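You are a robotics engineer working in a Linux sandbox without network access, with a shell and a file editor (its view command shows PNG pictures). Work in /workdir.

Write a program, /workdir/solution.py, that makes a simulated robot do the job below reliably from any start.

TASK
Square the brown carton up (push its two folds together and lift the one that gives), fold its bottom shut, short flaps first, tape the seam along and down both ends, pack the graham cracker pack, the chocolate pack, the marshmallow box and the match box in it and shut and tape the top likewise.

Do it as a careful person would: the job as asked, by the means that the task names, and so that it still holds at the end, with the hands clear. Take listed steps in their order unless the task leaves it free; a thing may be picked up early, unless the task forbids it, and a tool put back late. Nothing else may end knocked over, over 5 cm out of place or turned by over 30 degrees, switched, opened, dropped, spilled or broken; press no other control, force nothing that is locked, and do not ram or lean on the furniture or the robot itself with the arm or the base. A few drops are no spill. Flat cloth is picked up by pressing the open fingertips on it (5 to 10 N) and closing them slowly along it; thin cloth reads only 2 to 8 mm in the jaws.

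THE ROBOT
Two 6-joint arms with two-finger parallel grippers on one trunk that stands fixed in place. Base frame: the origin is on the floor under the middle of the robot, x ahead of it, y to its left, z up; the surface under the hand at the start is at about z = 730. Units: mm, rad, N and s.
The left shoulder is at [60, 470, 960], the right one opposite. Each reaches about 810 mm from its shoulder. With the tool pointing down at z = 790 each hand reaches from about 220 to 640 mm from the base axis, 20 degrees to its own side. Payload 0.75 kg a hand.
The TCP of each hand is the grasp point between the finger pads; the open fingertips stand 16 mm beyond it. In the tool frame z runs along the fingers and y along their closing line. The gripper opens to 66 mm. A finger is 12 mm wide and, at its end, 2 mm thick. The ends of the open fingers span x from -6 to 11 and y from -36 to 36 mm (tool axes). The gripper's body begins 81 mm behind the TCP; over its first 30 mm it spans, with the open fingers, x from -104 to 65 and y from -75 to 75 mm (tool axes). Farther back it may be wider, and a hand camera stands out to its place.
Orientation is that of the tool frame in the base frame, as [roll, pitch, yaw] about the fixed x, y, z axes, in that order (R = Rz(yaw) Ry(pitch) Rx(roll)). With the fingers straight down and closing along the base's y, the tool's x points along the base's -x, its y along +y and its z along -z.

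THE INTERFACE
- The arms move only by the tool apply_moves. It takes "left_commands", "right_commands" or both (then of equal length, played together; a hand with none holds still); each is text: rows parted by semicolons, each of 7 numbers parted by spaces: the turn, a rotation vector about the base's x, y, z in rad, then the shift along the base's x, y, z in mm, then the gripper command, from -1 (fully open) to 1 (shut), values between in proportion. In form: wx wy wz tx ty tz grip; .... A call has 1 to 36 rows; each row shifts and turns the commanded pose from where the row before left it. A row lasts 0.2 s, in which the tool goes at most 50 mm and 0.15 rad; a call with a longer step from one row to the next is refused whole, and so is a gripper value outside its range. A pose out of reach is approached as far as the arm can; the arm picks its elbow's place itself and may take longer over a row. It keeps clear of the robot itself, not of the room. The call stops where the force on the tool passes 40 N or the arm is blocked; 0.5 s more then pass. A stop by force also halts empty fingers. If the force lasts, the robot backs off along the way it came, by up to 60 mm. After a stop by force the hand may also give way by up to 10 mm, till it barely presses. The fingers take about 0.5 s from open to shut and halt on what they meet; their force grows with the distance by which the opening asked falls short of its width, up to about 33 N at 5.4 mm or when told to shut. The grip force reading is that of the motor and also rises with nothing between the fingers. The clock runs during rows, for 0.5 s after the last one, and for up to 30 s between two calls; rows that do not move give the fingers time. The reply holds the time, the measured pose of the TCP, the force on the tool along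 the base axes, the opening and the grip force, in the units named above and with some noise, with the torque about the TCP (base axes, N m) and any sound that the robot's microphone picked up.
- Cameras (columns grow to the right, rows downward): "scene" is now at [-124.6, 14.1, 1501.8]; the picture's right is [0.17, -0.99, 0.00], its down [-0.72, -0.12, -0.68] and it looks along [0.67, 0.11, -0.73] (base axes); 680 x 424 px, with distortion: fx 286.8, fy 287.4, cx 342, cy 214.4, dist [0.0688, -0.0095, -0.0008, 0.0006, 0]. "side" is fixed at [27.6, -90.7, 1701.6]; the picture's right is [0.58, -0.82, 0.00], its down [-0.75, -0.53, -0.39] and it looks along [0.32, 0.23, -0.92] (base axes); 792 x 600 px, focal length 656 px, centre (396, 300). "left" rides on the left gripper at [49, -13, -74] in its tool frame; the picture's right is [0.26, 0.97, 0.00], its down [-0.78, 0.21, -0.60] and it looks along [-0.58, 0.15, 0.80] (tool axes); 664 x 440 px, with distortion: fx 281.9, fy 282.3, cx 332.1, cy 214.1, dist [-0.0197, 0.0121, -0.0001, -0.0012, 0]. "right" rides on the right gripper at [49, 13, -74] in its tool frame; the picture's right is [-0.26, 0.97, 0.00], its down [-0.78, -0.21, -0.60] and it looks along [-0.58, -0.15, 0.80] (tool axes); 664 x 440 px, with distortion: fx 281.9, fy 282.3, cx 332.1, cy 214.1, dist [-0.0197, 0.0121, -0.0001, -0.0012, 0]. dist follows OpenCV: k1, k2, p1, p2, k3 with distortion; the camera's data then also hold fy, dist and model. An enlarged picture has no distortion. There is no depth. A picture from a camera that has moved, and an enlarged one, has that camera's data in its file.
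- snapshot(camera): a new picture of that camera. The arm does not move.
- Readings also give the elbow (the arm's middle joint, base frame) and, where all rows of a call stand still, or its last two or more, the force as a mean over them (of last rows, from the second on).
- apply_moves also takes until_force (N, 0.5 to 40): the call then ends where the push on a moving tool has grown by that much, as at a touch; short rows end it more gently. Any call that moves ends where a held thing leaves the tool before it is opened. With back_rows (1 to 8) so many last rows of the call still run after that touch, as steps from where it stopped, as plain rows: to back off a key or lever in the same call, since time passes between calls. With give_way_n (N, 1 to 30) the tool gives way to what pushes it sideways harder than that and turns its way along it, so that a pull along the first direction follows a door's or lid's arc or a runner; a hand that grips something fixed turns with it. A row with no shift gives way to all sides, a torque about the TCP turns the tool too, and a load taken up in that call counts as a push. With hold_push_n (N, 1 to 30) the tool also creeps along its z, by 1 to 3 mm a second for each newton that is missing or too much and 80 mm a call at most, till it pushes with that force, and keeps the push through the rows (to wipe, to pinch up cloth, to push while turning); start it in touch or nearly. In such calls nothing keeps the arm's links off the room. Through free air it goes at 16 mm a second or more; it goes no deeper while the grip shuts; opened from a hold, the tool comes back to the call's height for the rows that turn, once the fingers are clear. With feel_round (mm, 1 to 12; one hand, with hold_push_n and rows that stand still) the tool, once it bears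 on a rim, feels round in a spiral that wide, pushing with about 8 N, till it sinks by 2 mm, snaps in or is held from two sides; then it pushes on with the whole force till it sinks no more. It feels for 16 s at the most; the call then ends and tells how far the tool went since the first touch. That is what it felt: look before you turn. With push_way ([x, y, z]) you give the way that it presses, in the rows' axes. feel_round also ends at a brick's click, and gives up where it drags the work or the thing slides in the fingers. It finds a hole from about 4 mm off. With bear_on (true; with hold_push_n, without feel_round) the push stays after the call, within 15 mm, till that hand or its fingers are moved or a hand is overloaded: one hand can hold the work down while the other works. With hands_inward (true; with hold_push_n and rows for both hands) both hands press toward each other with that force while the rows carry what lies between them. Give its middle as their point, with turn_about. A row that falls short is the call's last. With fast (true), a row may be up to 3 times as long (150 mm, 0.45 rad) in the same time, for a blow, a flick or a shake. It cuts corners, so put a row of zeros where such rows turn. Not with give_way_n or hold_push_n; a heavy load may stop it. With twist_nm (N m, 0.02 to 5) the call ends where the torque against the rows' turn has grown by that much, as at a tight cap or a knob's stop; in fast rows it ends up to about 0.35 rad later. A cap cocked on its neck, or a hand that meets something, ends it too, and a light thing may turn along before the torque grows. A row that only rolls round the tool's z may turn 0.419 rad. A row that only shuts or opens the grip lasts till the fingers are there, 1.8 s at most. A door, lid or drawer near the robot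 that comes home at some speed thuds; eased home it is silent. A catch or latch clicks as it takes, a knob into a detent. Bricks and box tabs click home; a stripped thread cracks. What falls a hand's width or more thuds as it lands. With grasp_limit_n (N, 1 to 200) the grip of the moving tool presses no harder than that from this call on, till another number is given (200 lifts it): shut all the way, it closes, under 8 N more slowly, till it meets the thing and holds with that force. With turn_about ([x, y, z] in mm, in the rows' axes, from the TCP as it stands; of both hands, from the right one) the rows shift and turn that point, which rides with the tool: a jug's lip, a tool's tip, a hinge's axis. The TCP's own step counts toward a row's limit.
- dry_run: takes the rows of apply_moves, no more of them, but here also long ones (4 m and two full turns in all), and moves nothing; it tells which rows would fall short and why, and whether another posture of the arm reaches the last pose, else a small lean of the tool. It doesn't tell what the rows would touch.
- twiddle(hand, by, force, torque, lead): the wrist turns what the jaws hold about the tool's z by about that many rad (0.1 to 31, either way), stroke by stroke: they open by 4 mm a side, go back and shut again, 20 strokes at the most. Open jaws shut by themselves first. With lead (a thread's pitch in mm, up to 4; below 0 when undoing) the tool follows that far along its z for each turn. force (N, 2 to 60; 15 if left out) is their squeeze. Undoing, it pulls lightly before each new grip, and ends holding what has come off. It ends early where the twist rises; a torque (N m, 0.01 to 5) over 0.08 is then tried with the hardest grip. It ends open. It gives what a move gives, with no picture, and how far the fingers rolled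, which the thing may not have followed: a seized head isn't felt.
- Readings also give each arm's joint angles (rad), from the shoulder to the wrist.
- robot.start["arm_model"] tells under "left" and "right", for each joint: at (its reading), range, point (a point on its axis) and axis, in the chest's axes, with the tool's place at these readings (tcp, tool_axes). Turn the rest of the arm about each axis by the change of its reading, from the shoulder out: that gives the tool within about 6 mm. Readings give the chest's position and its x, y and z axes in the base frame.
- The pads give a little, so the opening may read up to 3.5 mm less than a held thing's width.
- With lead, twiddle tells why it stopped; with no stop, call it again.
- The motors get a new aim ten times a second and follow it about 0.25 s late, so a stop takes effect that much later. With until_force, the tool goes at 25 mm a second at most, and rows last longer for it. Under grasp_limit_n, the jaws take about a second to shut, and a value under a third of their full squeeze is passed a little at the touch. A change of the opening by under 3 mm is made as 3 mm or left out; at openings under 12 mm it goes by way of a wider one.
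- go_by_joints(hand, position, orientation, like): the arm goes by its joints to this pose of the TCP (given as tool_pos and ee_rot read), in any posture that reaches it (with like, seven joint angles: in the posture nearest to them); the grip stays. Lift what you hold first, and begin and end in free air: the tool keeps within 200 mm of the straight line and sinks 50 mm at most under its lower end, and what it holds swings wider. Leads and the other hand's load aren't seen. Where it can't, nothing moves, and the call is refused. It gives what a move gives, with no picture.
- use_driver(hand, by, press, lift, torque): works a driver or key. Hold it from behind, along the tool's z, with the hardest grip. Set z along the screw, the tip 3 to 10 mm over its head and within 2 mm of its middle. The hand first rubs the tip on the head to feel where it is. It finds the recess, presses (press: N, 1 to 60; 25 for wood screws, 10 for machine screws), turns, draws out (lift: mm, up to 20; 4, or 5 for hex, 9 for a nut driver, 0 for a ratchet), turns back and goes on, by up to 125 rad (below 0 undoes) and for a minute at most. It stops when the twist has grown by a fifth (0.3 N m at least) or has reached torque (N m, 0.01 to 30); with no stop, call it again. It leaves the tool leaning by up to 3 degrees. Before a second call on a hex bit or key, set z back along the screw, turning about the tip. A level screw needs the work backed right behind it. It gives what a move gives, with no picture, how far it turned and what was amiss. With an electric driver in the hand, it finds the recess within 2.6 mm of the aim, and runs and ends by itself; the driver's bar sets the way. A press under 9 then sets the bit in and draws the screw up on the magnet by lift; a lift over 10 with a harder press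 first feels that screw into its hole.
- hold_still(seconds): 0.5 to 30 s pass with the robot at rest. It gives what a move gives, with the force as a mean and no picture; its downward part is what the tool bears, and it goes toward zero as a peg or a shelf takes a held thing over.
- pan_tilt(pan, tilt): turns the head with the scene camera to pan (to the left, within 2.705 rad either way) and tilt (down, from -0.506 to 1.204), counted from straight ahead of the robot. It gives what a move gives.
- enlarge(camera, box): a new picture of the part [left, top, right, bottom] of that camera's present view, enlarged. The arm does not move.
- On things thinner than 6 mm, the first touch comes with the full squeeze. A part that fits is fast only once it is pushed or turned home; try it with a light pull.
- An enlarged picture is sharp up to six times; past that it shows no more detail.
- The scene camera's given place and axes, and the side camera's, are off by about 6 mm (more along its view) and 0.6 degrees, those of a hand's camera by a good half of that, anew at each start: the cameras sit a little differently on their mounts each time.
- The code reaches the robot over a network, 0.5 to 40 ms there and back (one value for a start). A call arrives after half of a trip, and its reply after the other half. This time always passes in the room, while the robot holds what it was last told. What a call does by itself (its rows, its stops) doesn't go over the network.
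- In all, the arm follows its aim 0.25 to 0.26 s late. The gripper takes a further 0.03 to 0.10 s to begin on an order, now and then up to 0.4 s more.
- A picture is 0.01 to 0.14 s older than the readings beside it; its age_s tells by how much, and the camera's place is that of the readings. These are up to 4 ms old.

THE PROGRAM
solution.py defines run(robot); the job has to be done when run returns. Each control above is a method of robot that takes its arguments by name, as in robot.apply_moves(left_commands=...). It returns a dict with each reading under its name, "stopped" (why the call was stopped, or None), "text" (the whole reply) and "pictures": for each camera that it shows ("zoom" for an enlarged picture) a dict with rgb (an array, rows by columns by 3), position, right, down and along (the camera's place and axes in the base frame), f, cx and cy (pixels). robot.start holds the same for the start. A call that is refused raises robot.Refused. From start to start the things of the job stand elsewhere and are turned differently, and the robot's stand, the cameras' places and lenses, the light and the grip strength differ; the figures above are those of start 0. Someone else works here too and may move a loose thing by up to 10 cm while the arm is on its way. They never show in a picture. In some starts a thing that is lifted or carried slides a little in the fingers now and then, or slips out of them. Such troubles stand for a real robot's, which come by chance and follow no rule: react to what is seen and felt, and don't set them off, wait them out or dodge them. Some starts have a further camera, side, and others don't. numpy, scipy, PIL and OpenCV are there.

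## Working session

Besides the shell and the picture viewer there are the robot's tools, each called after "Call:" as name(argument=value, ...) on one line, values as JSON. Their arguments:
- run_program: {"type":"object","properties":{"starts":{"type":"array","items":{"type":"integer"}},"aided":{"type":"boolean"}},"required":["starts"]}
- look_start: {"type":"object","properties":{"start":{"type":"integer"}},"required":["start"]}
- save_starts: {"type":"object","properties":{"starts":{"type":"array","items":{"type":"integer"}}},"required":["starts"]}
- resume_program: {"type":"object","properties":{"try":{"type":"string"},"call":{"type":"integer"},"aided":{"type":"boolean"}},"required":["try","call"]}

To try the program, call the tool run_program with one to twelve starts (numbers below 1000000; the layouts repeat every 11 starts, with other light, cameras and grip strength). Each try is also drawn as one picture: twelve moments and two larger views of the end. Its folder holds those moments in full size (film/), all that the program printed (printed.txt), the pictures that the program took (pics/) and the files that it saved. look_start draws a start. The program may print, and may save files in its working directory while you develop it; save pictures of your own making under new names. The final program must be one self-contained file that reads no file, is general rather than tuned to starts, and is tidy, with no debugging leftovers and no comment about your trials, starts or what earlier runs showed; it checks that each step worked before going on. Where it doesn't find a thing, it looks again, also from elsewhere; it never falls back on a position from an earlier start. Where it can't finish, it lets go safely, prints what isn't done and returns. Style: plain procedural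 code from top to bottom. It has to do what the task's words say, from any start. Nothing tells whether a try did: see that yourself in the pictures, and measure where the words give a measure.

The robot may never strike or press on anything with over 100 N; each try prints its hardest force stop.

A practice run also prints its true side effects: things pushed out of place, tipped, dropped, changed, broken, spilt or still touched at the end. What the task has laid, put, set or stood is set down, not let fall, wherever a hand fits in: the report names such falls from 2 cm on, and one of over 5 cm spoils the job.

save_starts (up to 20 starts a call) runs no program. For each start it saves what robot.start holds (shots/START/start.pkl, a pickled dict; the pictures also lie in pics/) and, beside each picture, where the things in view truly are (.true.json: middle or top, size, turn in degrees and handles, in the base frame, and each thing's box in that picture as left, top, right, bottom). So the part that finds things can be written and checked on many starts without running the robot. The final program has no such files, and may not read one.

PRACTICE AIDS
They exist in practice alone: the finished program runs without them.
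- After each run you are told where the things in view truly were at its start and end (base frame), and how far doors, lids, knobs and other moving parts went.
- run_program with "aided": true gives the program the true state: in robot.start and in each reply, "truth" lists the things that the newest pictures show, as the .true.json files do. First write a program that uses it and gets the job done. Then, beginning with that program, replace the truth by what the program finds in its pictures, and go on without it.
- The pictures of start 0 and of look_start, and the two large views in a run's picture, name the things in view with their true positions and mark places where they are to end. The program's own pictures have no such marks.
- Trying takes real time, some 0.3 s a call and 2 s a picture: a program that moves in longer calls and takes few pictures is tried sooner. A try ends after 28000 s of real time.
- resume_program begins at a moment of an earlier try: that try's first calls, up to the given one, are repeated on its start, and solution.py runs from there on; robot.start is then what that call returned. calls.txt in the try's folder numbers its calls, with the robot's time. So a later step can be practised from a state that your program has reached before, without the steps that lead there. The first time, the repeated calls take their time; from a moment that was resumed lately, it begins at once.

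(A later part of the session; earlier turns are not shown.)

```bash
cd /workdir && cat src/2core.py src/4survey.py src/8drun.py src/9dev.py
```

```text
# ---------------------------------------------------------------- moving the arms

TABLE, LEAFLET_FOOT = 730., 590.
DOWN = np.diag([-1., 1., -1.])
state = {}


class Trouble(Exception):
    """A step cannot be done."""


def need(condition, trouble):
    if not condition:
        raise Trouble(trouble)


def frame(z, y):
    """Tool orientation with the fingers along z, closing as nearly along y as can be."""
    z = unit(z)
    y = unit(y - z * (y @ z))
    return np.column_stack([np.cross(y, z), y, z])


def leaning(toward, degrees):
    """Finger direction: down, with the tips ahead in a level direction."""
    return -Z * np.cos(np.radians(degrees)) + toward * np.sin(np.radians(degrees))


def read_pose(hand):
    """The TCP's pose as the motors tell it."""
    reading = state['reading']
    return np.array(reading[hand + '_tool_pos']), Rotation.from_euler('xyz', reading[hand + '_ee_rot']).as_matrix()


def read_joints(hand):
    rough = np.array(state['reading'][hand + '_joint angles'])[[0, 1, 3, 4, 5, 6]] * JOINT_SIGN[hand]
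    fine = inverse(hand, *read_pose(hand), rough)
    return rough if fine is None or np.abs(fine - rough).max() > 0.01 else fine


def joints(hand):
    return read_joints(hand) + joint_offset[hand]


def tip_pose(hand):
    """Where the fingertips' end is, and the tool's orientation."""
    p, R = forward(hand, joints(hand))
    return p + TIP * R[:, 2], R


def tip(hand):
    return tip_pose(hand)[0]


def force(hand):
    return np.array(state['reading'][hand + '_contact_force'])


def gap(hand):
    return state['reading'][hand + '_finger_gap']


def aim(hand):
    """The fingertip pose that the hand was last sent to."""
    p, R = forward(hand, state[hand]['q'])
    return p + TIP * R[:, 2], R


def lag(hand):
    """How far the fingertips are held back from their aim."""
    return aim(hand)[0] - tip(hand)


def with_play(hand):
    """The joint command that brings a joint to its aim against friction and sag."""
    arm = state[hand]
    q = arm['q']
    p, R = forward(hand, q)
    elbow = UPPER_ARM * np.sin(q[1] + ELBOW_LEAN) / 100
    load = np.linalg.norm((p - 100 * R[:, 2] - SHOULDER[hand])[:2]) / 100
    up = vec(3.5, 11.5 - 4.9 * elbow - 0.4 * load, -1.5, 4, 10, 4) / 1000
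    down = vec(-3, -9.5 - 6.5 * elbow - 4 * load, -19, -4, 0, -4) / 1000
    command = q - joint_offset[hand] + arm['trim'] + (up + down) / 2 + arm['way'] * (up - down) / 2
    return np.clip(command, JOINT_LOW, JOINT_HIGH)


def next_rows(hands):
    """The rows that take the hands' commanded poses to their joint commands."""
    steps = {}
    for hand in hands:
        arm = state[hand]
        p, R = forward(hand, with_play(hand))
        steps[hand] = np.r_[rotvec(R @ arm['sent'][1].T), p - arm['sent'][0]]
        arm['sent'] = p, R
    count = 1 + int(max(max(np.linalg.norm(s[:3]) / 0.148, np.linalg.norm(s[3:]) / 49) for s in steps.values()))
    return {hand: [' '.join('%.5f' % v for v in np.r_[s / count, np.clip(1 - state[hand]['gap'] / 33, -1, 1)])] * count
            for hand, s in steps.items()}


def take_over(hand):
    """Give the hand a known commanded pose, where it has come to rest."""
    p, R = read_pose(hand)
    p = p + 3 * Z + 5 * X * on_deck(p + HAND_POINTS @ R.T + 6 * X)
    try:
        state['reading'] = state['robot'].go_by_joints(hand=hand, position=list(p), orientation=list(state['reading'][hand + '_ee_rot']),
                                                       like=list(state['reading'][hand + '_joint angles']))
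    except state['robot'].Refused:
        pass
    state[hand].update(q=joints(hand), way=np.zeros(6), trim=np.zeros(6), sent=(p, R))


def send(rows, **options):
    """Play rows for one or both hands; True unless the robot stopped them."""
    for first in range(0, len(next(iter(rows.values()))), 36):
        commands = {hand + '_commands': ';'.join(r[first:first + 36]) for hand, r in rows.items()}
        state['reading'] = state['robot'].apply_moves(**commands, **options)
        state['rips'] += sum(line.count('rip') for line in state['reading']['text'].splitlines() if line.startswith('heard'))
        if state['reading']['stopped'] or 'out of reach' in state['reading']['text']:
            note('   STOP', state['reading']['stopped'] or [l[:200] for l in state['reading']['text'].splitlines() if 'out of reach' in l], [np.round(joints(h), 2).tolist() for h in rows])
            state['halted'] = state['reading']['stopped']
            for hand in HANDS:
                take_over(hand)
            return False
    return True


def plan(paths, step, start=None):
    """Joint angles, row by row, along straight lines through fingertip poses; None if out of reach."""
    q = {hand: state[hand]['q'] if start is None else start[hand] for hand in paths}
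    planned = {hand: [] for hand in paths}
    for k in range(max(len(path) for path in paths.values())):
        legs, count = {}, 1
        for hand, path in paths.items():
            p, R = forward(hand, q[hand])
            p = p + TIP * R[:, 2]
            goal, attitude = path[min(k, len(path) - 1)]
            legs[hand] = p, R, goal - p, rotvec(attitude @ R.T)
            count = max(count, np.linalg.norm(goal - p) / step, np.linalg.norm(legs[hand][3]) * 330 / step)
        count = int(np.ceil(count - 1e-3))
        for hand, (p, R, shift, spin) in legs.items():
            for part in np.arange(1, count + 1) / count:
                attitude = rotation(spin * part) @ R
                reached = follow(hand, p + shift * part, attitude, q[hand])
                if reached is None:
                    note('   unreachable', hand, p + shift * part, attitude[:, 2], np.round(q[hand], 2).tolist()) if start is None and (step < 30 or len(paths) > 1) else 0
                    return None
                q[hand] = reached
                planned[hand].append(reached)
    return planned


def play(planned, tries=3):
    """Go through planned postures; where the arm merely fell short of one, go on from the next."""
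    rows = {hand: [] for hand in planned}
    for postures in zip(*planned.values()):
        for hand, q in zip(planned, postures):
            arm = state[hand]
            change = q - arm['q']
            arm['way'] = np.clip(arm['way'] + change / 0.001, -1, 1)
            arm['trim'] = arm['trim'] * np.exp(-np.abs(change).max() / 0.5)
            arm['q'] = q
        for hand, more in next_rows(planned).items():
            rows[hand] += more
    if send(rows):
        return True
    if state['halted'] or tries == 1:
        return False
    reached = np.argmin(sum(np.abs(np.array(planned[hand]) - joints(hand)).sum(axis=1) for hand in planned))
    return play({hand: postures[reached + 1:] or postures[-1:] for hand, postures in planned.items()}, tries - 1)


def move(left=None, right=None, step=30.):
    """Move one or both hands through fingertip poses (position, orientation), in step with each other."""
    paths = {hand: path if isinstance(path, list) else [path]
             for hand, path in zip(HANDS, (left, right)) if path is not None}
    planned = plan(paths, step)
    need(planned, 'a pose is out of reach')
    return play(planned)


def go(hand, path, step=30.):
    return move(**{hand: path}, step=step)


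def shift(hand, by, step=30.):
    p, R = aim(hand)
    return go(hand, (p + by, R), step)


def settle(*hands, within=1.0):
    """Trim the joint commands of free hands till the tips read where they were sent."""
    for _ in range(5):
        astray = [hand for hand in hands if np.linalg.norm(tip(hand) - aim(hand)[0]) > within]
        for hand in astray:
            arm = state[hand]
            error = np.clip(arm['q'] - joints(hand), -0.03, 0.03)
            off = np.abs(error) > vec(1, 1, 1.3, 3, 2.5, 8) * within / 1000
            onward = error * arm['way'] > 0
            arm['trim'] = arm['trim'] + off * error * np.where(onward, 0.9, 0.4)
            arm['way'] = np.where(off, np.sign(error), arm['way'])
        if not astray or not send(next_rows(astray)):
            return


def creep(ways, most, give=4., step=2., push=np.inf):
    """Advance hands, each along its own way, till they give or push that much; whether all did."""
    free, going = {hand: force(hand) for hand in ways}, ways
    for _ in range(int(most / step)):
        if not move(**{hand: (aim(hand)[0] + step * way, aim(hand)[1]) for hand, way in going.items()}):
            return False
        going = {hand: way for hand, way in ways.items() if lag(hand) @ way < give and (free[hand] - force(hand)) @ way < push}
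        if not going:
            return True
    return False


def raised(pose, height):
    return pose[0] + height * Z, pose[1]


def together(poses):
    """Paths for both hands from a list of poses for both."""
    return {hand: [pose[hand] for pose in poses] for hand in HANDS}


def jaws(left=None, right=None, **options):
    """Set the openings, in mm."""
    openings = {hand: opening for hand, opening in zip(HANDS, (left, right)) if opening is not None}
    for hand, opening in openings.items():
        state[hand]['gap'] = opening
    return send(next_rows(openings), **options)


def posture(hand, pose):
    """Joint angles for a fingertip pose, with the wrist bent its usual way; None if out of reach."""
    p, R = pose
    return inverse(hand, p - TIP * R[:, 2], R, None)


def ease(hand, pose):
    """How far, in rad, the joints are from their limits and the elbow from straight at a pose; 0 if out of reach."""
    q = posture(hand, pose)
    return 0 if q is None else min((q - JOINT_LOW).min(), (JOINT_HIGH - q).min(), q[2] - 0.4)


def blend(start, goal):
    """Postures, row by row, along a line in joint space; while the wrist passes through straight, the other joints wait."""
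    stops = [start, goal]
    if start[4] * goal[4] < 0:
        straight = start + (goal - start) * start[4] / (start[4] - goal[4])
        stops[1:1] = [np.r_[straight[:4], 0.25 * np.sign(q[4]), straight[5]] for q in stops]
    return [q for a, b in zip(stops, stops[1:])
            for q in np.linspace(a, b, 2 + int(np.abs((b - a) * vec(15, 15, 12, 8, 8, 8)).max()))[1:]]


def begin(robot):
    state.update(robot=robot, reading=robot.start, rips=0,
                 full={hand: [0, 0, *robot.start['pictures'][hand]['rgb'].shape[1::-1]] for hand in HANDS})
    for hand in HANDS:
        state[hand] = {'gap': 66. if gap(hand) > 63 else max(gap(hand) - 8, 0)}
        take_over(hand)


def touches(bulk, points):
    """Whether any point is in or close to an upright block: the middle of its foot, its way and its extents."""
    middle, way, size = bulk
    local = (points - middle) @ np.column_stack([way, np.cross(Z, way), Z])
    return np.any(np.all(np.abs(local) < size + 12, axis=1))


def hand_points(hand, q):
    p, R = forward(hand, q)
    return p + HAND_POINTS @ R.T


def clear(hand, postures):
    """Whether the hand stays off the carton, and well above the table, in all these postures."""
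    for q in postures:
        hull = hand_points(hand, q)
        if np.any(hull[:, 2] < TABLE + 68) or on_deck(hull):
            return False
        if np.any((hull[:, 0] > LEAFLET_FOOT + 0.7 * (hull[:, 2] - TABLE)) & (np.abs(hull[:, 1] + 90) < 300)):
            return False
        if 'bulk' in state and touches(state['bulk'], hull):
            return False
    return True


def climb(hand, q, height):
    """Postures that raise the hand from one by a height: straight up if it can, else from the shoulder."""
    p, R = forward(hand, q)
    planned = plan({hand: [(p + TIP * R[:, 2] + height * Z, R)]}, 30., {hand: q})
    return [q] + (planned[hand] if planned else blend(q, q - vec(0, height / 450, 0, 0, 0, 0)))


def travel(hand, pose):
    """Go to a fingertip pose, over the carton and the things on the table."""
    goal = posture(hand, pose)
    need(goal is not None, 'a pose is out of reach')
    rises, sinks = ([climb(hand, q, height) if height else [q] for height in range(0, 300, 40)] for q in (state[hand]['q'], goal))
    for rise, sink in sorted(((a, b) for a in rises for b in sinks), key=lambda ends: len(ends[0]) + len(ends[1])):
        across = blend(rise[-1], sink[-1])
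        if clear(hand, across):
            return need(play({hand: rise[1:] + across + sink[-2::-1]}), 'the %s hand was stopped on its way' % hand)
    raise Trouble('the %s hand finds no free way' % hand)


# ---------------------------------------------------------------- taking stock

PARKED = {'left': (vec(260, 520, 1050), DOWN), 'right': (vec(260, -520, 1050), DOWN)}
LENS = {'left': vec(49, -13, -74), 'right': vec(49, 13, -74)}
GAZE = {'left': vec(-0.40, 0.10, 0.91), 'right': vec(-0.40, -0.10, 0.91)}
SIDE = {'left': 1, 'right': -1}
PACK_SQUEEZE, FULL_SQUEEZE = 12, 200


def parked(hand):
    return np.linalg.norm(aim(hand)[0] - PARKED[hand][0]) < 15


def park(*hands):
    for hand in hands:
        if not parked(hand):
            travel(hand, PARKED[hand])


def withdraw():
    """Let go, and take both hands up and away."""
    jaws(66, 66, grasp_limit_n=FULL_SQUEEZE)
    for hand in HANDS:
        p, R = aim(hand)
        ways = ({hand: [(p + way, R)]} for way in (70 * Z, 70 * unit(Z - R[:, 2]), -70 * R[:, 2], 20 * Z))
        if not parked(hand):
            play(next(filter(None, (plan(way, 12) for way in ways)), {hand: [state[hand]['q']]}))
    park(*HANDS)


def insist(step, *arguments):
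    """Do a step that begins with a new look; after trouble, get clear and begin it anew."""
    for _ in range(3):
        try:
            return step(*arguments)
        except Trouble as trouble:
            note('   TROUBLE', repr(trouble), where(trouble)); dlook(w=900, tag='trouble')
            print('Trying again, as %s.' % trouble)
            withdraw()
    return step(*arguments)


def viewpoint(hand, place, target, roll):
    """The fingertip pose that puts a hand's camera at a place, with a target in the free part of its picture."""
    R = frame(target - place, Y) @ turn(Z, roll) @ frame(GAZE[hand], Y).T
    return place + R @ (TIP * Z - LENS[hand]), R


def view_from(hand, places, target):
    """Take a parked hand's camera to one of these places for a picture of a target; None if it gets to none."""
    poses = [viewpoint(hand, place, target, roll) for place in places for roll in range(0, 360, 30)]
    poses = [pose for pose in poses if ease(hand, pose) > 0 and clear(hand, [posture(hand, pose)])]
    if not poses:
        return None
    travel(hand, max(poses, key=lambda pose: min(ease(hand, pose), 0.25)))
    view = hand_view(hand)
    park(hand)
    return view


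def looks(point, width):
    """Views of a place, as they are asked for: from the head, close and wide, then from the hands that are free."""
    yield scene_view(point, width)
    yield scene_view(point, 1.5 * width)
    for hand in sorted(filter(parked, HANDS), key=lambda hand: -SIDE[hand] * point[1]):
        view = view_from(hand, [vec(x, point[1] + SIDE[hand] * y, 1100) for x in (380, 300) for y in (60, 160)], point)
        if view:
            yield view


def find_flat():
    """The flat carton's pose: the middle of its left fold, and the yaw of the way to the right one."""
    for view in looks(vec(400, -60, TABLE), 900):
        for middle, long, short, yaw in blobs(view, 'card', 8, fill=7, least=19):
            if 340 < long < 440 and 170 < short < 310:
                yaw = yaw % 180 - 180
                guess = np.r_[middle - 195 * (turn(Z, yaw) @ X)[:2], yaw]
                pose, _, count = fit_outlines([(view, 0, *rim(view, ('card',)))], lambda pose: [placed(lying(2), pose)], guess, (20, 20, 5))
                if count > 50:
                    return pose, view
    raise Trouble('the flat carton is not in sight')


def survey():
    """Look at the flat carton from many postures, to learn where the hands and the cameras truly are."""
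    jaws(66, 66)
    park(*HANDS)
    state['robot'].pan_tilt(pan=-0.04, tilt=0.9)
    state['scene'] = as_view('scene', state['robot'].snapshot(camera='scene')['pictures']['scene'])
    for _ in range(3):
        flat, overview = find_flat()
        middle, views = placed(195 * X, flat), [overview]
        for hand in HANDS:
            places = [vec(x, SIDE[hand] * y, z) for x, y, z in ((250, 0, 1020), (300, 170, 1040), (460, 120, 1060), (390, -40, 1080))]
            poses = [viewpoint(hand, place, middle, roll) for place in places for roll in range(0, 360, 45)]
            options = [q for q in (posture(hand, pose) for pose in poses) if q is not None and clear(hand, [q])]
            chosen = options[:1]
            while len(chosen) < 10:
                chosen.append(max(options, key=lambda q: min(np.abs((q - c) * vec(2, 2, 2, 2, 2, 1)).sum() for c in chosen)))
            while chosen:
                chosen.sort(key=lambda q: -np.abs(q - state[hand]['q']).max())
                way = blend(state[hand]['q'], chosen.pop())
                if clear(hand, way) and play({hand: way}):
                    views.append(hand_view(hand))
            park(hand)
        if np.abs(find_flat()[0] - flat).max() < 6:
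            break
    count = calibrate(views, flat)
    note('calibrated', len(views), count, 'offsets', np.degrees(np.r_[joint_offset['left'], joint_offset['right']]), 'scene', mount_error['scene'][:3], np.degrees(mount_error['scene'][3:]))
    for hand in HANDS:
        state[hand]['q'] = state[hand]['q'] + joint_offset[hand]
    need(count > 40 * len(views), 'the cameras do not agree about the carton')
    state['edge'] = np.median(PLAN[0, table_top(overview)[np.abs(PLAN[:, 0, 1] + 60) < 200].argmax(axis=1), 0])
    note('edge', state['edge'])


# ---------------------------------------------------------------- the job

def tidy_up():
    withdraw()
    if 'gun home' in state:
        insist(shove_gun, state['gun home'])


def run(robot):
    job = [('taking stock', survey), ('making room', make_room), ('squaring the carton up', lambda: insist(square)),
           ('standing it up', lambda: insist(stand_up)), ('folding the bottom shut', lambda: insist(fold_flaps)),
           ('taping the bottom', tape_seam), ('turning it over', turn_over), ('packing it', pack),
           ('folding the top shut', lambda: insist(fold_flaps)), ('taping the top', tape_seam)]
    begin(robot)
    try:
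        while job:
            job[0][1]()
            del job[0]
        print('The carton is packed, shut and taped.')
    except (Trouble, robot.Refused) as trouble:
        print('Stopped, as %s. Not done: %s.' % (trouble, ', '.join(name for name, _ in job)))
    try:
        tidy_up()
    except (Trouble, robot.Refused) as trouble:
        print('Not done: putting the tape gun back, as %s.' % trouble)


# ---- dev only
import builtins, pickle, time, base64, traceback, zlib
np.set_printoptions(precision=1, suppress=True, linewidth=220)
TRUTH={}; CALLS=[0]; HEARD=[]
def note(*a):
    with open('log.txt','a') as f: builtins.print(*[round(float(x),1) if isinstance(x,(float,np.floating)) else x for x in a],file=f)
class Counting:
    def __init__(s,r): s.r=r; s.start=r.start; s.Refused=r.Refused
    def __getattr__(s,n):
        def f(**k):
            CALLS[0]+=1; r=getattr(s.r,n)(**k)
            if r.get('pictures'):
                state['now']={t['name']:t for t in r.get('truth',[])}; TRUTH.update(state['now'])
                rd={k:v for k,v in state['reading'].items() if k not in('pictures','text','truth')}
                with open('views.pkl','ab') as f: pickle.dump((CALLS[0],k.get('camera'),rd,state['now'],dict(joint_offset),dict(mount_error),state.get('held')),f)
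            for l in r.get('text','').split('\n'):
                if l.startswith('heard'): HEARD.append(l[7:40])
            return r
        return f
def where(e): return ' < '.join(f'{f.name}:{f.lineno}' for f in traceback.extract_tb(e.__traceback__)[:0:-1])
def rep(tag='',*hands):
    note(tag,*[f"{h[0]} tip{tip(h)} err{tip(h)-aim(h)[0]} F{np.round(force(h))} gap{gap(h):.1f}" for h in hands or HANDS],*HEARD); HEARD.clear()
def qs(*hands): note('  q',*[np.round(joints(h),2).tolist() for h in hands or HANDS])
def brief(tag=''):
    o=[]
    for n,t in state.get('now',{}).items():
        n=n.replace('brown carton','')
        if n=='': o.append(f"C{[int(v) for v in t['centre']]} yaw{t['yaw']:g} tilt{t['tilt']:g}")
        elif 'now' in t and (abs(t['now'])>2 or 'wall' in n) and 'back wall' not in n and not ('right wall' in n and 'brown carton left wall' in state['now']): o.append(f"{''.join(w[0] for w in n.split())}={t['now']:.0f}")
    note('   T',tag,' '.join(o),*HEARD); HEARD.clear()
def tr(name):
    t=next((t for n,t in TRUTH.items() if name in n and ('centre' in t or 'top' in t)),None); return t and (t.get('centre',t.get('top')),t.get('yaw'),t.get('tilt'))
def true_tube():
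    t=TRUTH.get('brown carton'); w=state.get('now',{}).get('brown carton left wall') or state.get('now',{}).get('brown carton right wall')
    return t and np.r_[placed(-115*X,(*t['centre'][:2],t['yaw']))[:2],t['yaw'],w['now'] if w else -1,t['tilt']]
def true_box():
    t=state.get('now',{}).get('brown carton inside') or next(({'top':list(np.round(placed(-81.7*Y*np.sign((turn(Z,c['yaw'])@Y)@(vec(*c['centre'])-placed(0*Z,state['box']))),(*c['centre'][:2],c['yaw'])))),'yaw':c['yaw']} for c in [state.get('now',{}).get('brown carton')] if c and 'box' in state),None); f=[(''.join(w[0] for w in n.split()[2:]),round(x['now'])) for n,x in state.get('now',{}).items() if 'now' in x and (abs(x['now'])>2 and 'flap' in n or n.endswith('left wall') or n.endswith('right wall'))]
    return t and f"{np.array(t['top'][:2])} {(t['yaw']+90)%180-90:.0f} "+' '.join(f'{a}={b}' for a,b in sorted(f))
def true_gun():
    t=next((t for n,t in state.get('now',{}).items() if n.endswith('tape gun') and 'handles' in t),None)
    if not t: return None
    G0=tip_pose('right')[1]@state['held'][1].T; c=vec(*t['centre']); d=vec(*t['handles'][0])-c
    def res(v):
        G=rotation(v)@G0
        return np.r_[G@vec(-94,-18,0)-d,1.0*(np.degrees(np.arccos(G[2,2]))-t['tilt']),np.hypot(*G[:2,0])*(np.degrees(wrap(np.arctan2(G[1,0],G[0,0])-np.radians(t['yaw'])))),v*2]
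    G=rotation(least_squares(res,np.zeros(3)).x)@G0
    return c+G@(ROLLER-29*Z),G
def gunlog(tag,look=True):
    if look: state['robot'].snapshot(camera='scene')
    g=true_gun() if look else None; s,w=box_axes(); p,R=tip_pose('right'); G=R@state['held'][1].T; ro=p+G@(ROLLER-state['held'][0])
    B=on_box(0,0,2)
    f=lambda r,G:'%.0f %.0f %.0f p%.0f'%((r-B)@s,(r-B)@w,(r-B)[2],np.degrees(np.arctan2(-G[2,0],G[:,0]@s)))
    note('   ',tag,'read',f(ro,G),'true',g and f(*g),'tq %.2f'%(state['reading']['right_ft_torque']@w),'gap',gap('right'),*HEARD); HEARD.clear()
def dlook(P=(400,-60,830),w=700,tag=''):
    v=scene_view(vec(*P),w); brief(tag); return v
def checkpoint(name):
    d={k:v for k,v in state.items() if k not in('robot','reading','scene','now','view')}
    if 'scene' in state: d['scene']=dict(state['scene'],hsv=None,rgb=np.zeros(state['scene']['rgb'].shape[:2],bool))
    pickle.dump((CALLS[0],d,joint_offset,mount_error,TRUTH),open(f'cp_{name}.pkl','wb'))
def run(robot):
    robot=Counting(robot); TRUTH.update({t['name']:t for t in robot.start.get('truth',[])})
    if RESUME:
        CALLS[0],d,jo,me,T=pickle.loads(zlib.decompress(base64.b64decode(RESUME))); state.update(d,robot=robot,reading=robot.start); state.setdefault('rips',0); state.setdefault('track',0); state.setdefault('edge',230); isinstance(state.get('long'),dict) and state.update(long=(lambda a:90 if a>60 else -56 if a<-30 else 0)(state['long']['left']),short=87*(state['long']['left']>60)); joint_offset.update(jo); mount_error.update(me); TRUTH.update(T)
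    else: begin(robot)
    try:
        for name in STEPS:
            t=time.time(); note('==',name,'call',CALLS[0],'t',state['reading']['t']); eval(name if '(' in name else name+'()'); checkpoint(''.join(c for c in name.replace('insist','') if c.isalnum() or c=='_')+'2'*('(*' in name))
        note('== end call',CALLS[0],'t',state['reading']['t'])
    except Exception as e:
        note('FAILED',repr(e),' < '.join(f'{f.name}:{f.lineno}' for f in traceback.extract_tb(e.__traceback__)[:0:-1]))
        try: dlook(w=900,tag='failed')
        except Exception: pass
    if BYE: robot.pan_tilt(pan=2.6,tilt=-0.4)
def LOOK(): rep('   mv'); dlook((400,-60,850),700)
```

```bash
cd /workdir && cat src/3see.py && cat src/1kin.py
```

```text
# ---------------------------------------------------------------- seeing

# hue from, hue to (degrees, counted on past 360), saturation from, saturation to, least brightness
COLOURS = {'card': (18, 48, 0.25, 0.64, 0.18), 'table': (60, 150, 0.09, 0.31, 0.11), 'paper': (0, 360, 0, 0.2, 0.5),
           'green': (70, 135, 0.35, 1, 0.12), 'purple': (250, 322, 0.25, 1, 0.12), 'pink': (322, 368, 0.18, 0.56, 0.25),
           'yellow': (35, 58, 0.62, 1, 0.2), 'red': (350, 374, 0.58, 1, 0.15), 'roll': (15, 36, 0.68, 1, 0.15),
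           'dull table': (60, 170, 0.07, 0.31, 0.11), 'shade': (40, 62, 0.09, 0.5, 0.11), 'inside': (12, 140, 0.3, 1, 0.02),
           'lit': (0, 360, 0, 1, 0)}
# Limits of brightness, against the table's.
LIGHT = {'dull table': (0, 1.33), 'shade': (0, 0.8), 'lit': (0.8, np.inf)}
TABLE_TINT = np.float32([0.894, 1, 0.793])
CORNERS = np.array([[x, y, z] for x in (-0.5, 0.5) for y in (-0.5, 0.5) for z in (-0.5, 0.5)])
MOUNT_SPREAD = {'left': vec(2.5, 2.5, 5, 0.005, 0.005, 0.005), 'right': vec(2.5, 2.5, 5, 0.005, 0.005, 0.005),
                'scene': vec(4, 4, 8, 0.008, 0.008, 0.008)}
OFFSET_SPREAD = np.radians([0.7, 0.5, 0.5, 2.5, 2, 2.5])
PLAN = np.stack(np.meshgrid(np.arange(150, 860, 2.), np.arange(-720, 560, 2.), [TABLE]), axis=-1)[:, :, 0]

LENGTH, WIDTH, HEIGHT, FLAP, BOARD = 230., 160., 100., 80., 3.5

mount_error = {camera: np.zeros(6) for camera in MOUNT_SPREAD}
balance = {}


def as_view(camera, picture):
    """A picture with its colours balanced on the table, and with what is needed to place its camera."""
    view = dict(picture, camera=camera, place=np.array(picture['position']),
                axes=np.column_stack([picture['right'], picture['down'], picture['along']]))
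    rgb = cv2.GaussianBlur(picture['rgb'].astype(np.float32) / 255, (0, 0), 0.8)
    hue, saturation, brightness = cv2.split(cv2.cvtColor(rgb, cv2.COLOR_RGB2HSV))
    table = rgb[(hue > 56) & (hue < 175) & (saturation > 0.08) & (saturation < 0.36) & (brightness > 0.15)]
    if len(table) > 0.05 * hue.size:
        balance[camera] = TABLE_TINT / np.median(table / table[:, 1:2], axis=0), np.median(table[:, 1])
    gain, view['level'] = balance.get(camera, (1, 0.4))
    view['hsv'] = cv2.cvtColor(rgb * gain, cv2.COLOR_RGB2HSV)
    if camera in HANDS:
        p, R = read_pose(camera)
        view.update(joints=read_joints(camera), place=R.T @ (view['place'] - p), axes=R.T @ view['axes'])
    return view


def eye(view):
    """The calibrated place and axes of the camera that took a view."""
    camera = view['camera']
    error = mount_error[camera]
    place, axes = view['place'] + view['axes'] @ error[:3], view['axes'] @ rotation(error[3:])
    if camera in HANDS:
        p, R = forward(camera, view['joints'] + joint_offset[camera])
        return p + R @ place, R @ axes
    return place, axes


def project(view, points):
    place, axes = eye(view)
    local = (points - place) @ axes
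    return local[..., :2] / np.maximum(local[..., 2:], 15) * view['f'] + vec(view['cx'], view['cy'])


def hand_view(hand):
    reply = state['robot'].enlarge(camera=hand, box=state['full'][hand])
    return as_view(hand, reply['pictures']['zoom'])


def scene_view(point, width):
    """An enlarged picture from the head, about `width` mm across at a point."""
    whole = state['scene']
    rows, columns = whole['rgb'].shape[:2]
    half = min(width * whole['f'] / np.linalg.norm(point - whole['place']), columns) / 2 * vec(1, rows / columns)
    middle = np.clip(project(whole, point), half, vec(columns, rows) - half)
    reply = state['robot'].enlarge(camera='scene', box=[int(v) for v in np.r_[middle - half, middle + half]])
    return as_view('scene', reply['pictures']['zoom'])


def sample(view, kind, points):
    """A picture's colours, as 'rgb' or 'hsv', at points."""
    pixels = np.clip(project(view, points), 0, np.array(view[kind].shape[1::-1]) - 1).astype(int)
    return view[kind][pixels[..., 1], pixels[..., 0]]


def mask(view, *colours):
    hue, saturation, brightness = cv2.split(view['hsv'])
    found = np.zeros(hue.shape, bool)
    for colour in colours:
        first, last, pale, strong, dark = COLOURS[colour]
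        dim, bright = vec(*LIGHT.get(colour, (0, np.inf))) * view['level']
        found |= (((hue - first) % 360 <= last - first) & (saturation >= pale) & (saturation <= strong)
                  & (brightness >= max(dark, dim)) & (brightness <= bright))
    return found.astype(np.uint8)


def tidied(cells, least, fill=1):
    """A mask without its specks and gaps."""
    cells = cv2.morphologyEx(cells, cv2.MORPH_OPEN, np.ones((least, least), np.uint8))
    return cv2.morphologyEx(cells, cv2.MORPH_CLOSE, np.ones((fill, fill), np.uint8))


def stretches(view, colours, area):
    """The patches of these colours that are larger than an area, in pixels."""
    _, labels, stats, _ = cv2.connectedComponentsWithStats(tidied(mask(view, *colours), 5))
    return ((labels > 0) & (stats[:, cv2.CC_STAT_AREA] > area)[labels]).astype(np.uint8)


def grown(cells, by):
    return cv2.dilate(cells, np.ones((1 + 2 * int(by),) * 2, np.uint8))


def border(outside, within, most):
    """Pixels where the outside of a thing ends, each with its outward direction."""
    rows, columns = np.nonzero(within & outside & grown(1 - outside, 1))
    keep = slice(None, None, 1 + len(rows) // most)
    rows, columns = rows[keep], columns[keep]
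    soft = cv2.GaussianBlur(outside.astype(np.float32), (0, 0), 2)
    outward = np.column_stack([cv2.Sobel(soft, -1, *order)[rows, columns] for order in ((1, 0), (0, 1))])
    outward /= np.linalg.norm(outward, axis=1, keepdims=True) + 1e-9
    return np.column_stack([columns, rows]) + 0.5 - 0.8 * outward, outward


def rim(view, colours, beyond=('table',), most=250, area=0, within=1):
    """The border of the colours beyond a thing, where it lies near the thing's own."""
    outside = stretches(view, beyond, area)
    return border(outside, within & grown(tidied(mask(view, *colours) & ~outside, 3), 4), most)


def off_outline(view, parts, pixels):
    """How far pixels lie outside the outline of convex parts, and which way that outline faces there."""
    distance, facing = np.full(len(pixels), np.inf), np.zeros((len(pixels), 2))
    for flat in project(view, np.asarray(parts)):
        corners = flat[cv2.convexHull(flat.astype(np.float32), returnPoints=False)[:, 0]]
        sides = np.roll(corners, -1, axis=0) - corners
        normals = sides[:, ::-1] * vec(1, -1) / (np.linalg.norm(sides, axis=1, keepdims=True) + 1e-9)
        beyond = pixels @ normals.T - (corners * normals).sum(axis=1)
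        nearer = beyond.max(axis=1) < distance
        distance[nearer], facing[nearer] = beyond.max(axis=1)[nearer], normals[beyond.argmax(axis=1)[nearer]]
    return distance, facing


def fit_outlines(rims, shapes, guess, spread, gates=(40, 15, 5, 2.5)):
    """Fit numbers to rims (view, shape's name, pixels, outward); shapes(numbers) gives the parts under each name.

    Returns the numbers, their uncertainty and how many pixels agree."""
    guess, spread = np.asarray(guess, float), np.asarray(spread, float)
    scaled = np.zeros(len(guess))
    for gate in gates:
        parts, kept = shapes(guess + spread * scaled), []
        for view, name, pixels, outward in rims:
            distance, facing = off_outline(view, parts[name], pixels)
            kept.append((view, name, pixels[(np.abs(distance) < gate) & ((facing * outward).sum(axis=1) > 0.7)]))

        def misses(numbers):
            parts = shapes(guess + spread * numbers)
            distance = np.concatenate([off_outline(view, parts[name], pixels)[0] for view, name, pixels in kept])
            return np.r_[np.sign(distance) * np.sqrt(np.log1p((5 * distance / gate) ** 2)) * gate / 15, numbers]

        solved = least_squares(misses, scaled, diff_step=None, max_nfev=12, ftol=1e-3, method='trf')
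        scaled = solved.x
    doubt = spread * np.sqrt(np.diag(np.linalg.inv(solved.jac.T @ solved.jac)))
    shapes(guess + spread * scaled)
    return guess + spread * scaled, doubt, sum(len(pixels) for _, _, pixels in kept)


def placed(parts, pose):
    """Parts given about a point on the table, put at a pose (x, y, yaw in degrees)."""
    return np.asarray(parts) @ turn(Z, pose[2]).T + vec(pose[0], pose[1], TABLE)


def slab(start, end, half):
    """A board that runs from one (x, z) to another, with its inner face there, `half` to either side in y."""
    along = unit(np.subtract(end, start))
    return [[x - along[1] * t, y, z + along[0] * t] for x, z in (start, end) for y in (-half, half) for t in (0, BOARD)]


def lying(angle):
    """The tube on its side, about its left fold, with the short walls at an angle to the table."""
    left, low, rise = vec(0, BOARD), vec(LENGTH, BOARD), WIDTH * vec(np.cos(np.radians(angle)), np.sin(np.radians(angle)))
    return [slab(low, left, 132.5), slab(left, left + rise, 128.5), slab(left + rise, low + rise, 132.5), slab(low + rise, low, 128.5)]


def block(size, middle=None):
    return CORNERS * size + (size[2] / 2 * Z if middle is None else middle)


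def silhouette(view, parts):
    inside = np.zeros(view['rgb'].shape[:2], np.uint8)
    for flat in project(view, np.asarray(parts)):
        cv2.fillConvexPoly(inside, cv2.convexHull(np.clip(flat, -5000, 5000).astype(np.int32)), 1)
    return inside


def share(view, parts, *colours):
    """How much of the parts' picture has one of these colours."""
    inside = silhouette(view, parts)
    return (cv2.medianBlur(mask(view, *colours), 9) & inside).sum() / max(inside.sum(), 1)


def mask_at(view, cells, grid):
    """A picture's mask at a grid of points; 0 where they are out of view."""
    pixels = (project(view, grid) - 0.5).astype(np.float32)
    return cv2.remap(cells, pixels[..., 0], pixels[..., 1], cv2.INTER_NEAREST)


def plan_view(view, colour, height):
    """In which cells of the plan a colour is seen, if it lies at a height above the table."""
    return mask_at(view, mask(view, colour), PLAN + height * Z)


def table_top(view, height=0):
    """The cells of the plan that have the table behind them."""
    cells = tidied(plan_view(view, 'table', height), 11)
    return cv2.fillConvexPoly(cells, cv2.convexHull(cv2.findNonZero(cells)), 1) if cells.any() else cells


def blobs(view, colour, height, fill=9, least=3):
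    """Patches of a colour on the table, the largest first, as (middle, long and short side, yaw of the long side)."""
    cells = tidied(tidied(plan_view(view, colour, height) & table_top(view, height), 3, fill), least)
    found = []
    for contour in sorted(cv2.findContours(cells, cv2.RETR_EXTERNAL, cv2.CHAIN_APPROX_SIMPLE)[0], key=cv2.contourArea)[::-1]:
        middle, sides, yaw = cv2.minAreaRect(contour)
        found.append((PLAN[0, 0, :2] + 2 * vec(*middle), 2 * max(sides), 2 * min(sides), yaw + 90 * (sides[1] > sides[0])))
    return found


def calibrate(views, flat):
    """Find the joints' offsets and the cameras' mounts from views of the flat carton; returns how many pixels agree."""
    def shapes(numbers):
        for k, hand in enumerate(HANDS):
            joint_offset[hand] = numbers[3 + 6 * k:9 + 6 * k]
        for k, camera in enumerate(MOUNT_SPREAD):
            mount_error[camera] = numbers[15 + 6 * k:21 + 6 * k]
        return {'flat': placed(lying(2), numbers)}

    rims = []
    for view in views:
        pixels, outward = rim(view, ('card',), most=5000)
        near = np.nonzero(np.abs(off_outline(view, placed(lying(2), flat), pixels)[0]) < 70)[0]
        rims.append((view, 'flat', pixels[near[::1 + len(near) // 140]], outward[near[::1 + len(near) // 140]]))
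    spread = np.r_[15, 15, 2, OFFSET_SPREAD, OFFSET_SPREAD, np.concatenate(list(MOUNT_SPREAD.values()))]
    return fit_outlines(rims, shapes, np.r_[flat, np.zeros(30)], spread, gates=(60, 30, 15, 8, 4, 2.5))[2]
"""Erect a flat carton, tape its bottom, pack four things in it, and shut and tape its top.

Lengths are in mm. A hand's pose is the place of its fingertips' end and the tool's orientation matrix;
a thing's pose on the table is (x, y, yaw in degrees).
"""
import cv2
import numpy as np
from scipy.optimize import least_squares
from scipy.spatial.transform import Rotation


# ---------------------------------------------------------------- the arms' geometry

HANDS = ('left', 'right')
X, Y, Z = np.eye(3)
SHOULDER = {'left': np.array([60., 470., 960.]), 'right': np.array([60., -470., 960.])}
JOINT_SIGN = {'left': np.array([-1, 1, 1, -1, 1, -1]), 'right': np.ones(6)}
JOINT_LOW = np.array([-3.03, -1.79, 0.06, -3.03, -1.81, -3.03])
JOINT_HIGH = np.array([3.03, 1.20, 3.08, 3.03, 2.17, 3.03])
UPPER_ARM, ELBOW_LEAN, FOREARM, WRIST = 305.85, 0.196, 300., 199.7
TIP = 16.
DECK_FRONT, DECK_TOP = 190., 836.
HAND_HULL = np.array([[0, 34, 16], [0, -34, 16], [0, 75, -90], [0, -75, -90], [-104, 0, -100], [65, 0, -85],
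                      [0, 35, -200], [0, -35, -200], [35, 0, -200], [-35, 0, -200]], float)
HAND_POINTS = np.array([a + (b - a) * t for a in HAND_HULL for b in HAND_HULL for t in np.arange(0, 0.55, 0.1)])
TOOL_IN_WRIST = np.array([[0., 0., 1.], [0., 1., 0.], [-1., 0., 0.]])

joint_offset = {hand: np.zeros(6) for hand in HANDS}


def vec(*a):
    return np.array(a, float)


def unit(v):
    return np.asarray(v, float) / np.linalg.norm(v)


def about(axis, angle):
    """Rotation by an angle in rad about a unit axis."""
    x, y, z = axis
    k = np.array([[0, -z, y], [z, 0, -x], [-y, x, 0]])
    return np.eye(3) + np.sin(angle) * k + (1 - np.cos(angle)) * k @ k


def turn(axis, degrees):
    return about(axis, np.radians(degrees))


def rotvec(R):
    return Rotation.from_matrix(R).as_rotvec()


def rotation(v):
    return cv2.Rodrigues(np.asarray(v, float))[0]


def wrap(a):
    return (a + np.pi) % (2 * np.pi) - np.pi


def forward(hand, q):
    upper = about(Z, q[0]) @ about(Y, q[1] + ELBOW_LEAN)
    fore = about(Z, q[0]) @ about(Y, q[1] + q[2] - np.pi / 2)
    R = fore @ about(X, q[3]) @ about(Y, q[4]) @ about(X, q[5]) @ TOOL_IN_WRIST
    return SHOULDER[hand] + UPPER_ARM * upper[:, 2] + FOREARM * fore[:, 0] + WRIST * R[:, 2], R


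def on_deck(points):
    return np.any((points[:, 0] < DECK_FRONT) & (points[:, 2] < DECK_TOP))


def inverse(hand, p, R, like):
    """Joint angles for a pose, in the posture nearest to `like`; None where there are none."""
    w = p - WRIST * R[:, 2] - SHOULDER[hand]
    d = np.linalg.norm(w)
    if not 120 < d < UPPER_ARM + FOREARM - 3 or on_deck(p + HAND_HULL @ R.T):
        return None
    heading = np.arctan2(w[1], w[0])
    lean = np.arctan2(np.hypot(w[0], w[1]), w[2])
    at_shoulder = np.arccos((UPPER_ARM ** 2 + d * d - FOREARM ** 2) / (2 * UPPER_ARM * d))
    at_elbow = np.arccos((UPPER_ARM ** 2 + FOREARM ** 2 - d * d) / (2 * UPPER_ARM * FOREARM))
    q1 = lean - at_shoulder - ELBOW_LEAN
    q2 = np.pi - at_elbow + ELBOW_LEAN
    M = (about(Z, heading) @ about(Y, q1 + q2 - np.pi / 2)).T @ R @ TOOL_IN_WRIST.T
    q4 = np.arccos(np.clip(M[0, 0], -1, 1))
    q3, q5 = np.arctan2(M[1, 0], -M[2, 0]), np.arctan2(M[0, 1], M[0, 2])
    q = vec(heading, q1, q2, q3, q4, q5)
    if like is not None:
        wrists = [like[3:] + wrap(wrist - like[3:]) for wrist in (q[3:], vec(q3 + np.pi, -q4, q5 + np.pi))]
        q[3:] = min(wrists, key=lambda wrist: np.abs(wrist - like[3:]).sum())
    motors = q - joint_offset[hand]
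    return q if np.all(motors > JOINT_LOW) and np.all(motors < JOINT_HIGH) else None


def follow(hand, tips, R, q):
    """The next posture on a path; where the wrist is nearly straight, the tool may lean a little off."""
    wanted = R
    for _ in range(4):
        reached = inverse(hand, tips - TIP * R[:, 2], R, q)
        if reached is None or abs(reached[3] - q[3]) < 0.3:
            break
        roll = q[3] + np.clip(reached[3] - q[3], -0.2, 0.2)
        fore = about(Z, reached[0]) @ about(Y, reached[1] + reached[2] - np.pi / 2) @ about(X, roll)
        bend = np.arctan2(-fore[:, 2] @ wanted[:, 2], fore[:, 0] @ wanted[:, 2])
        rest = (fore @ about(Y, bend)).T @ wanted @ TOOL_IN_WRIST.T
        R = fore @ about(Y, bend) @ about(X, np.arctan2(rest[2, 1], rest[1, 1])) @ TOOL_IN_WRIST
    if reached is None or np.abs(reached - q).max() > 0.5 or R[:, 2] @ wanted[:, 2] < 0.99:
        return None
    return reached
```

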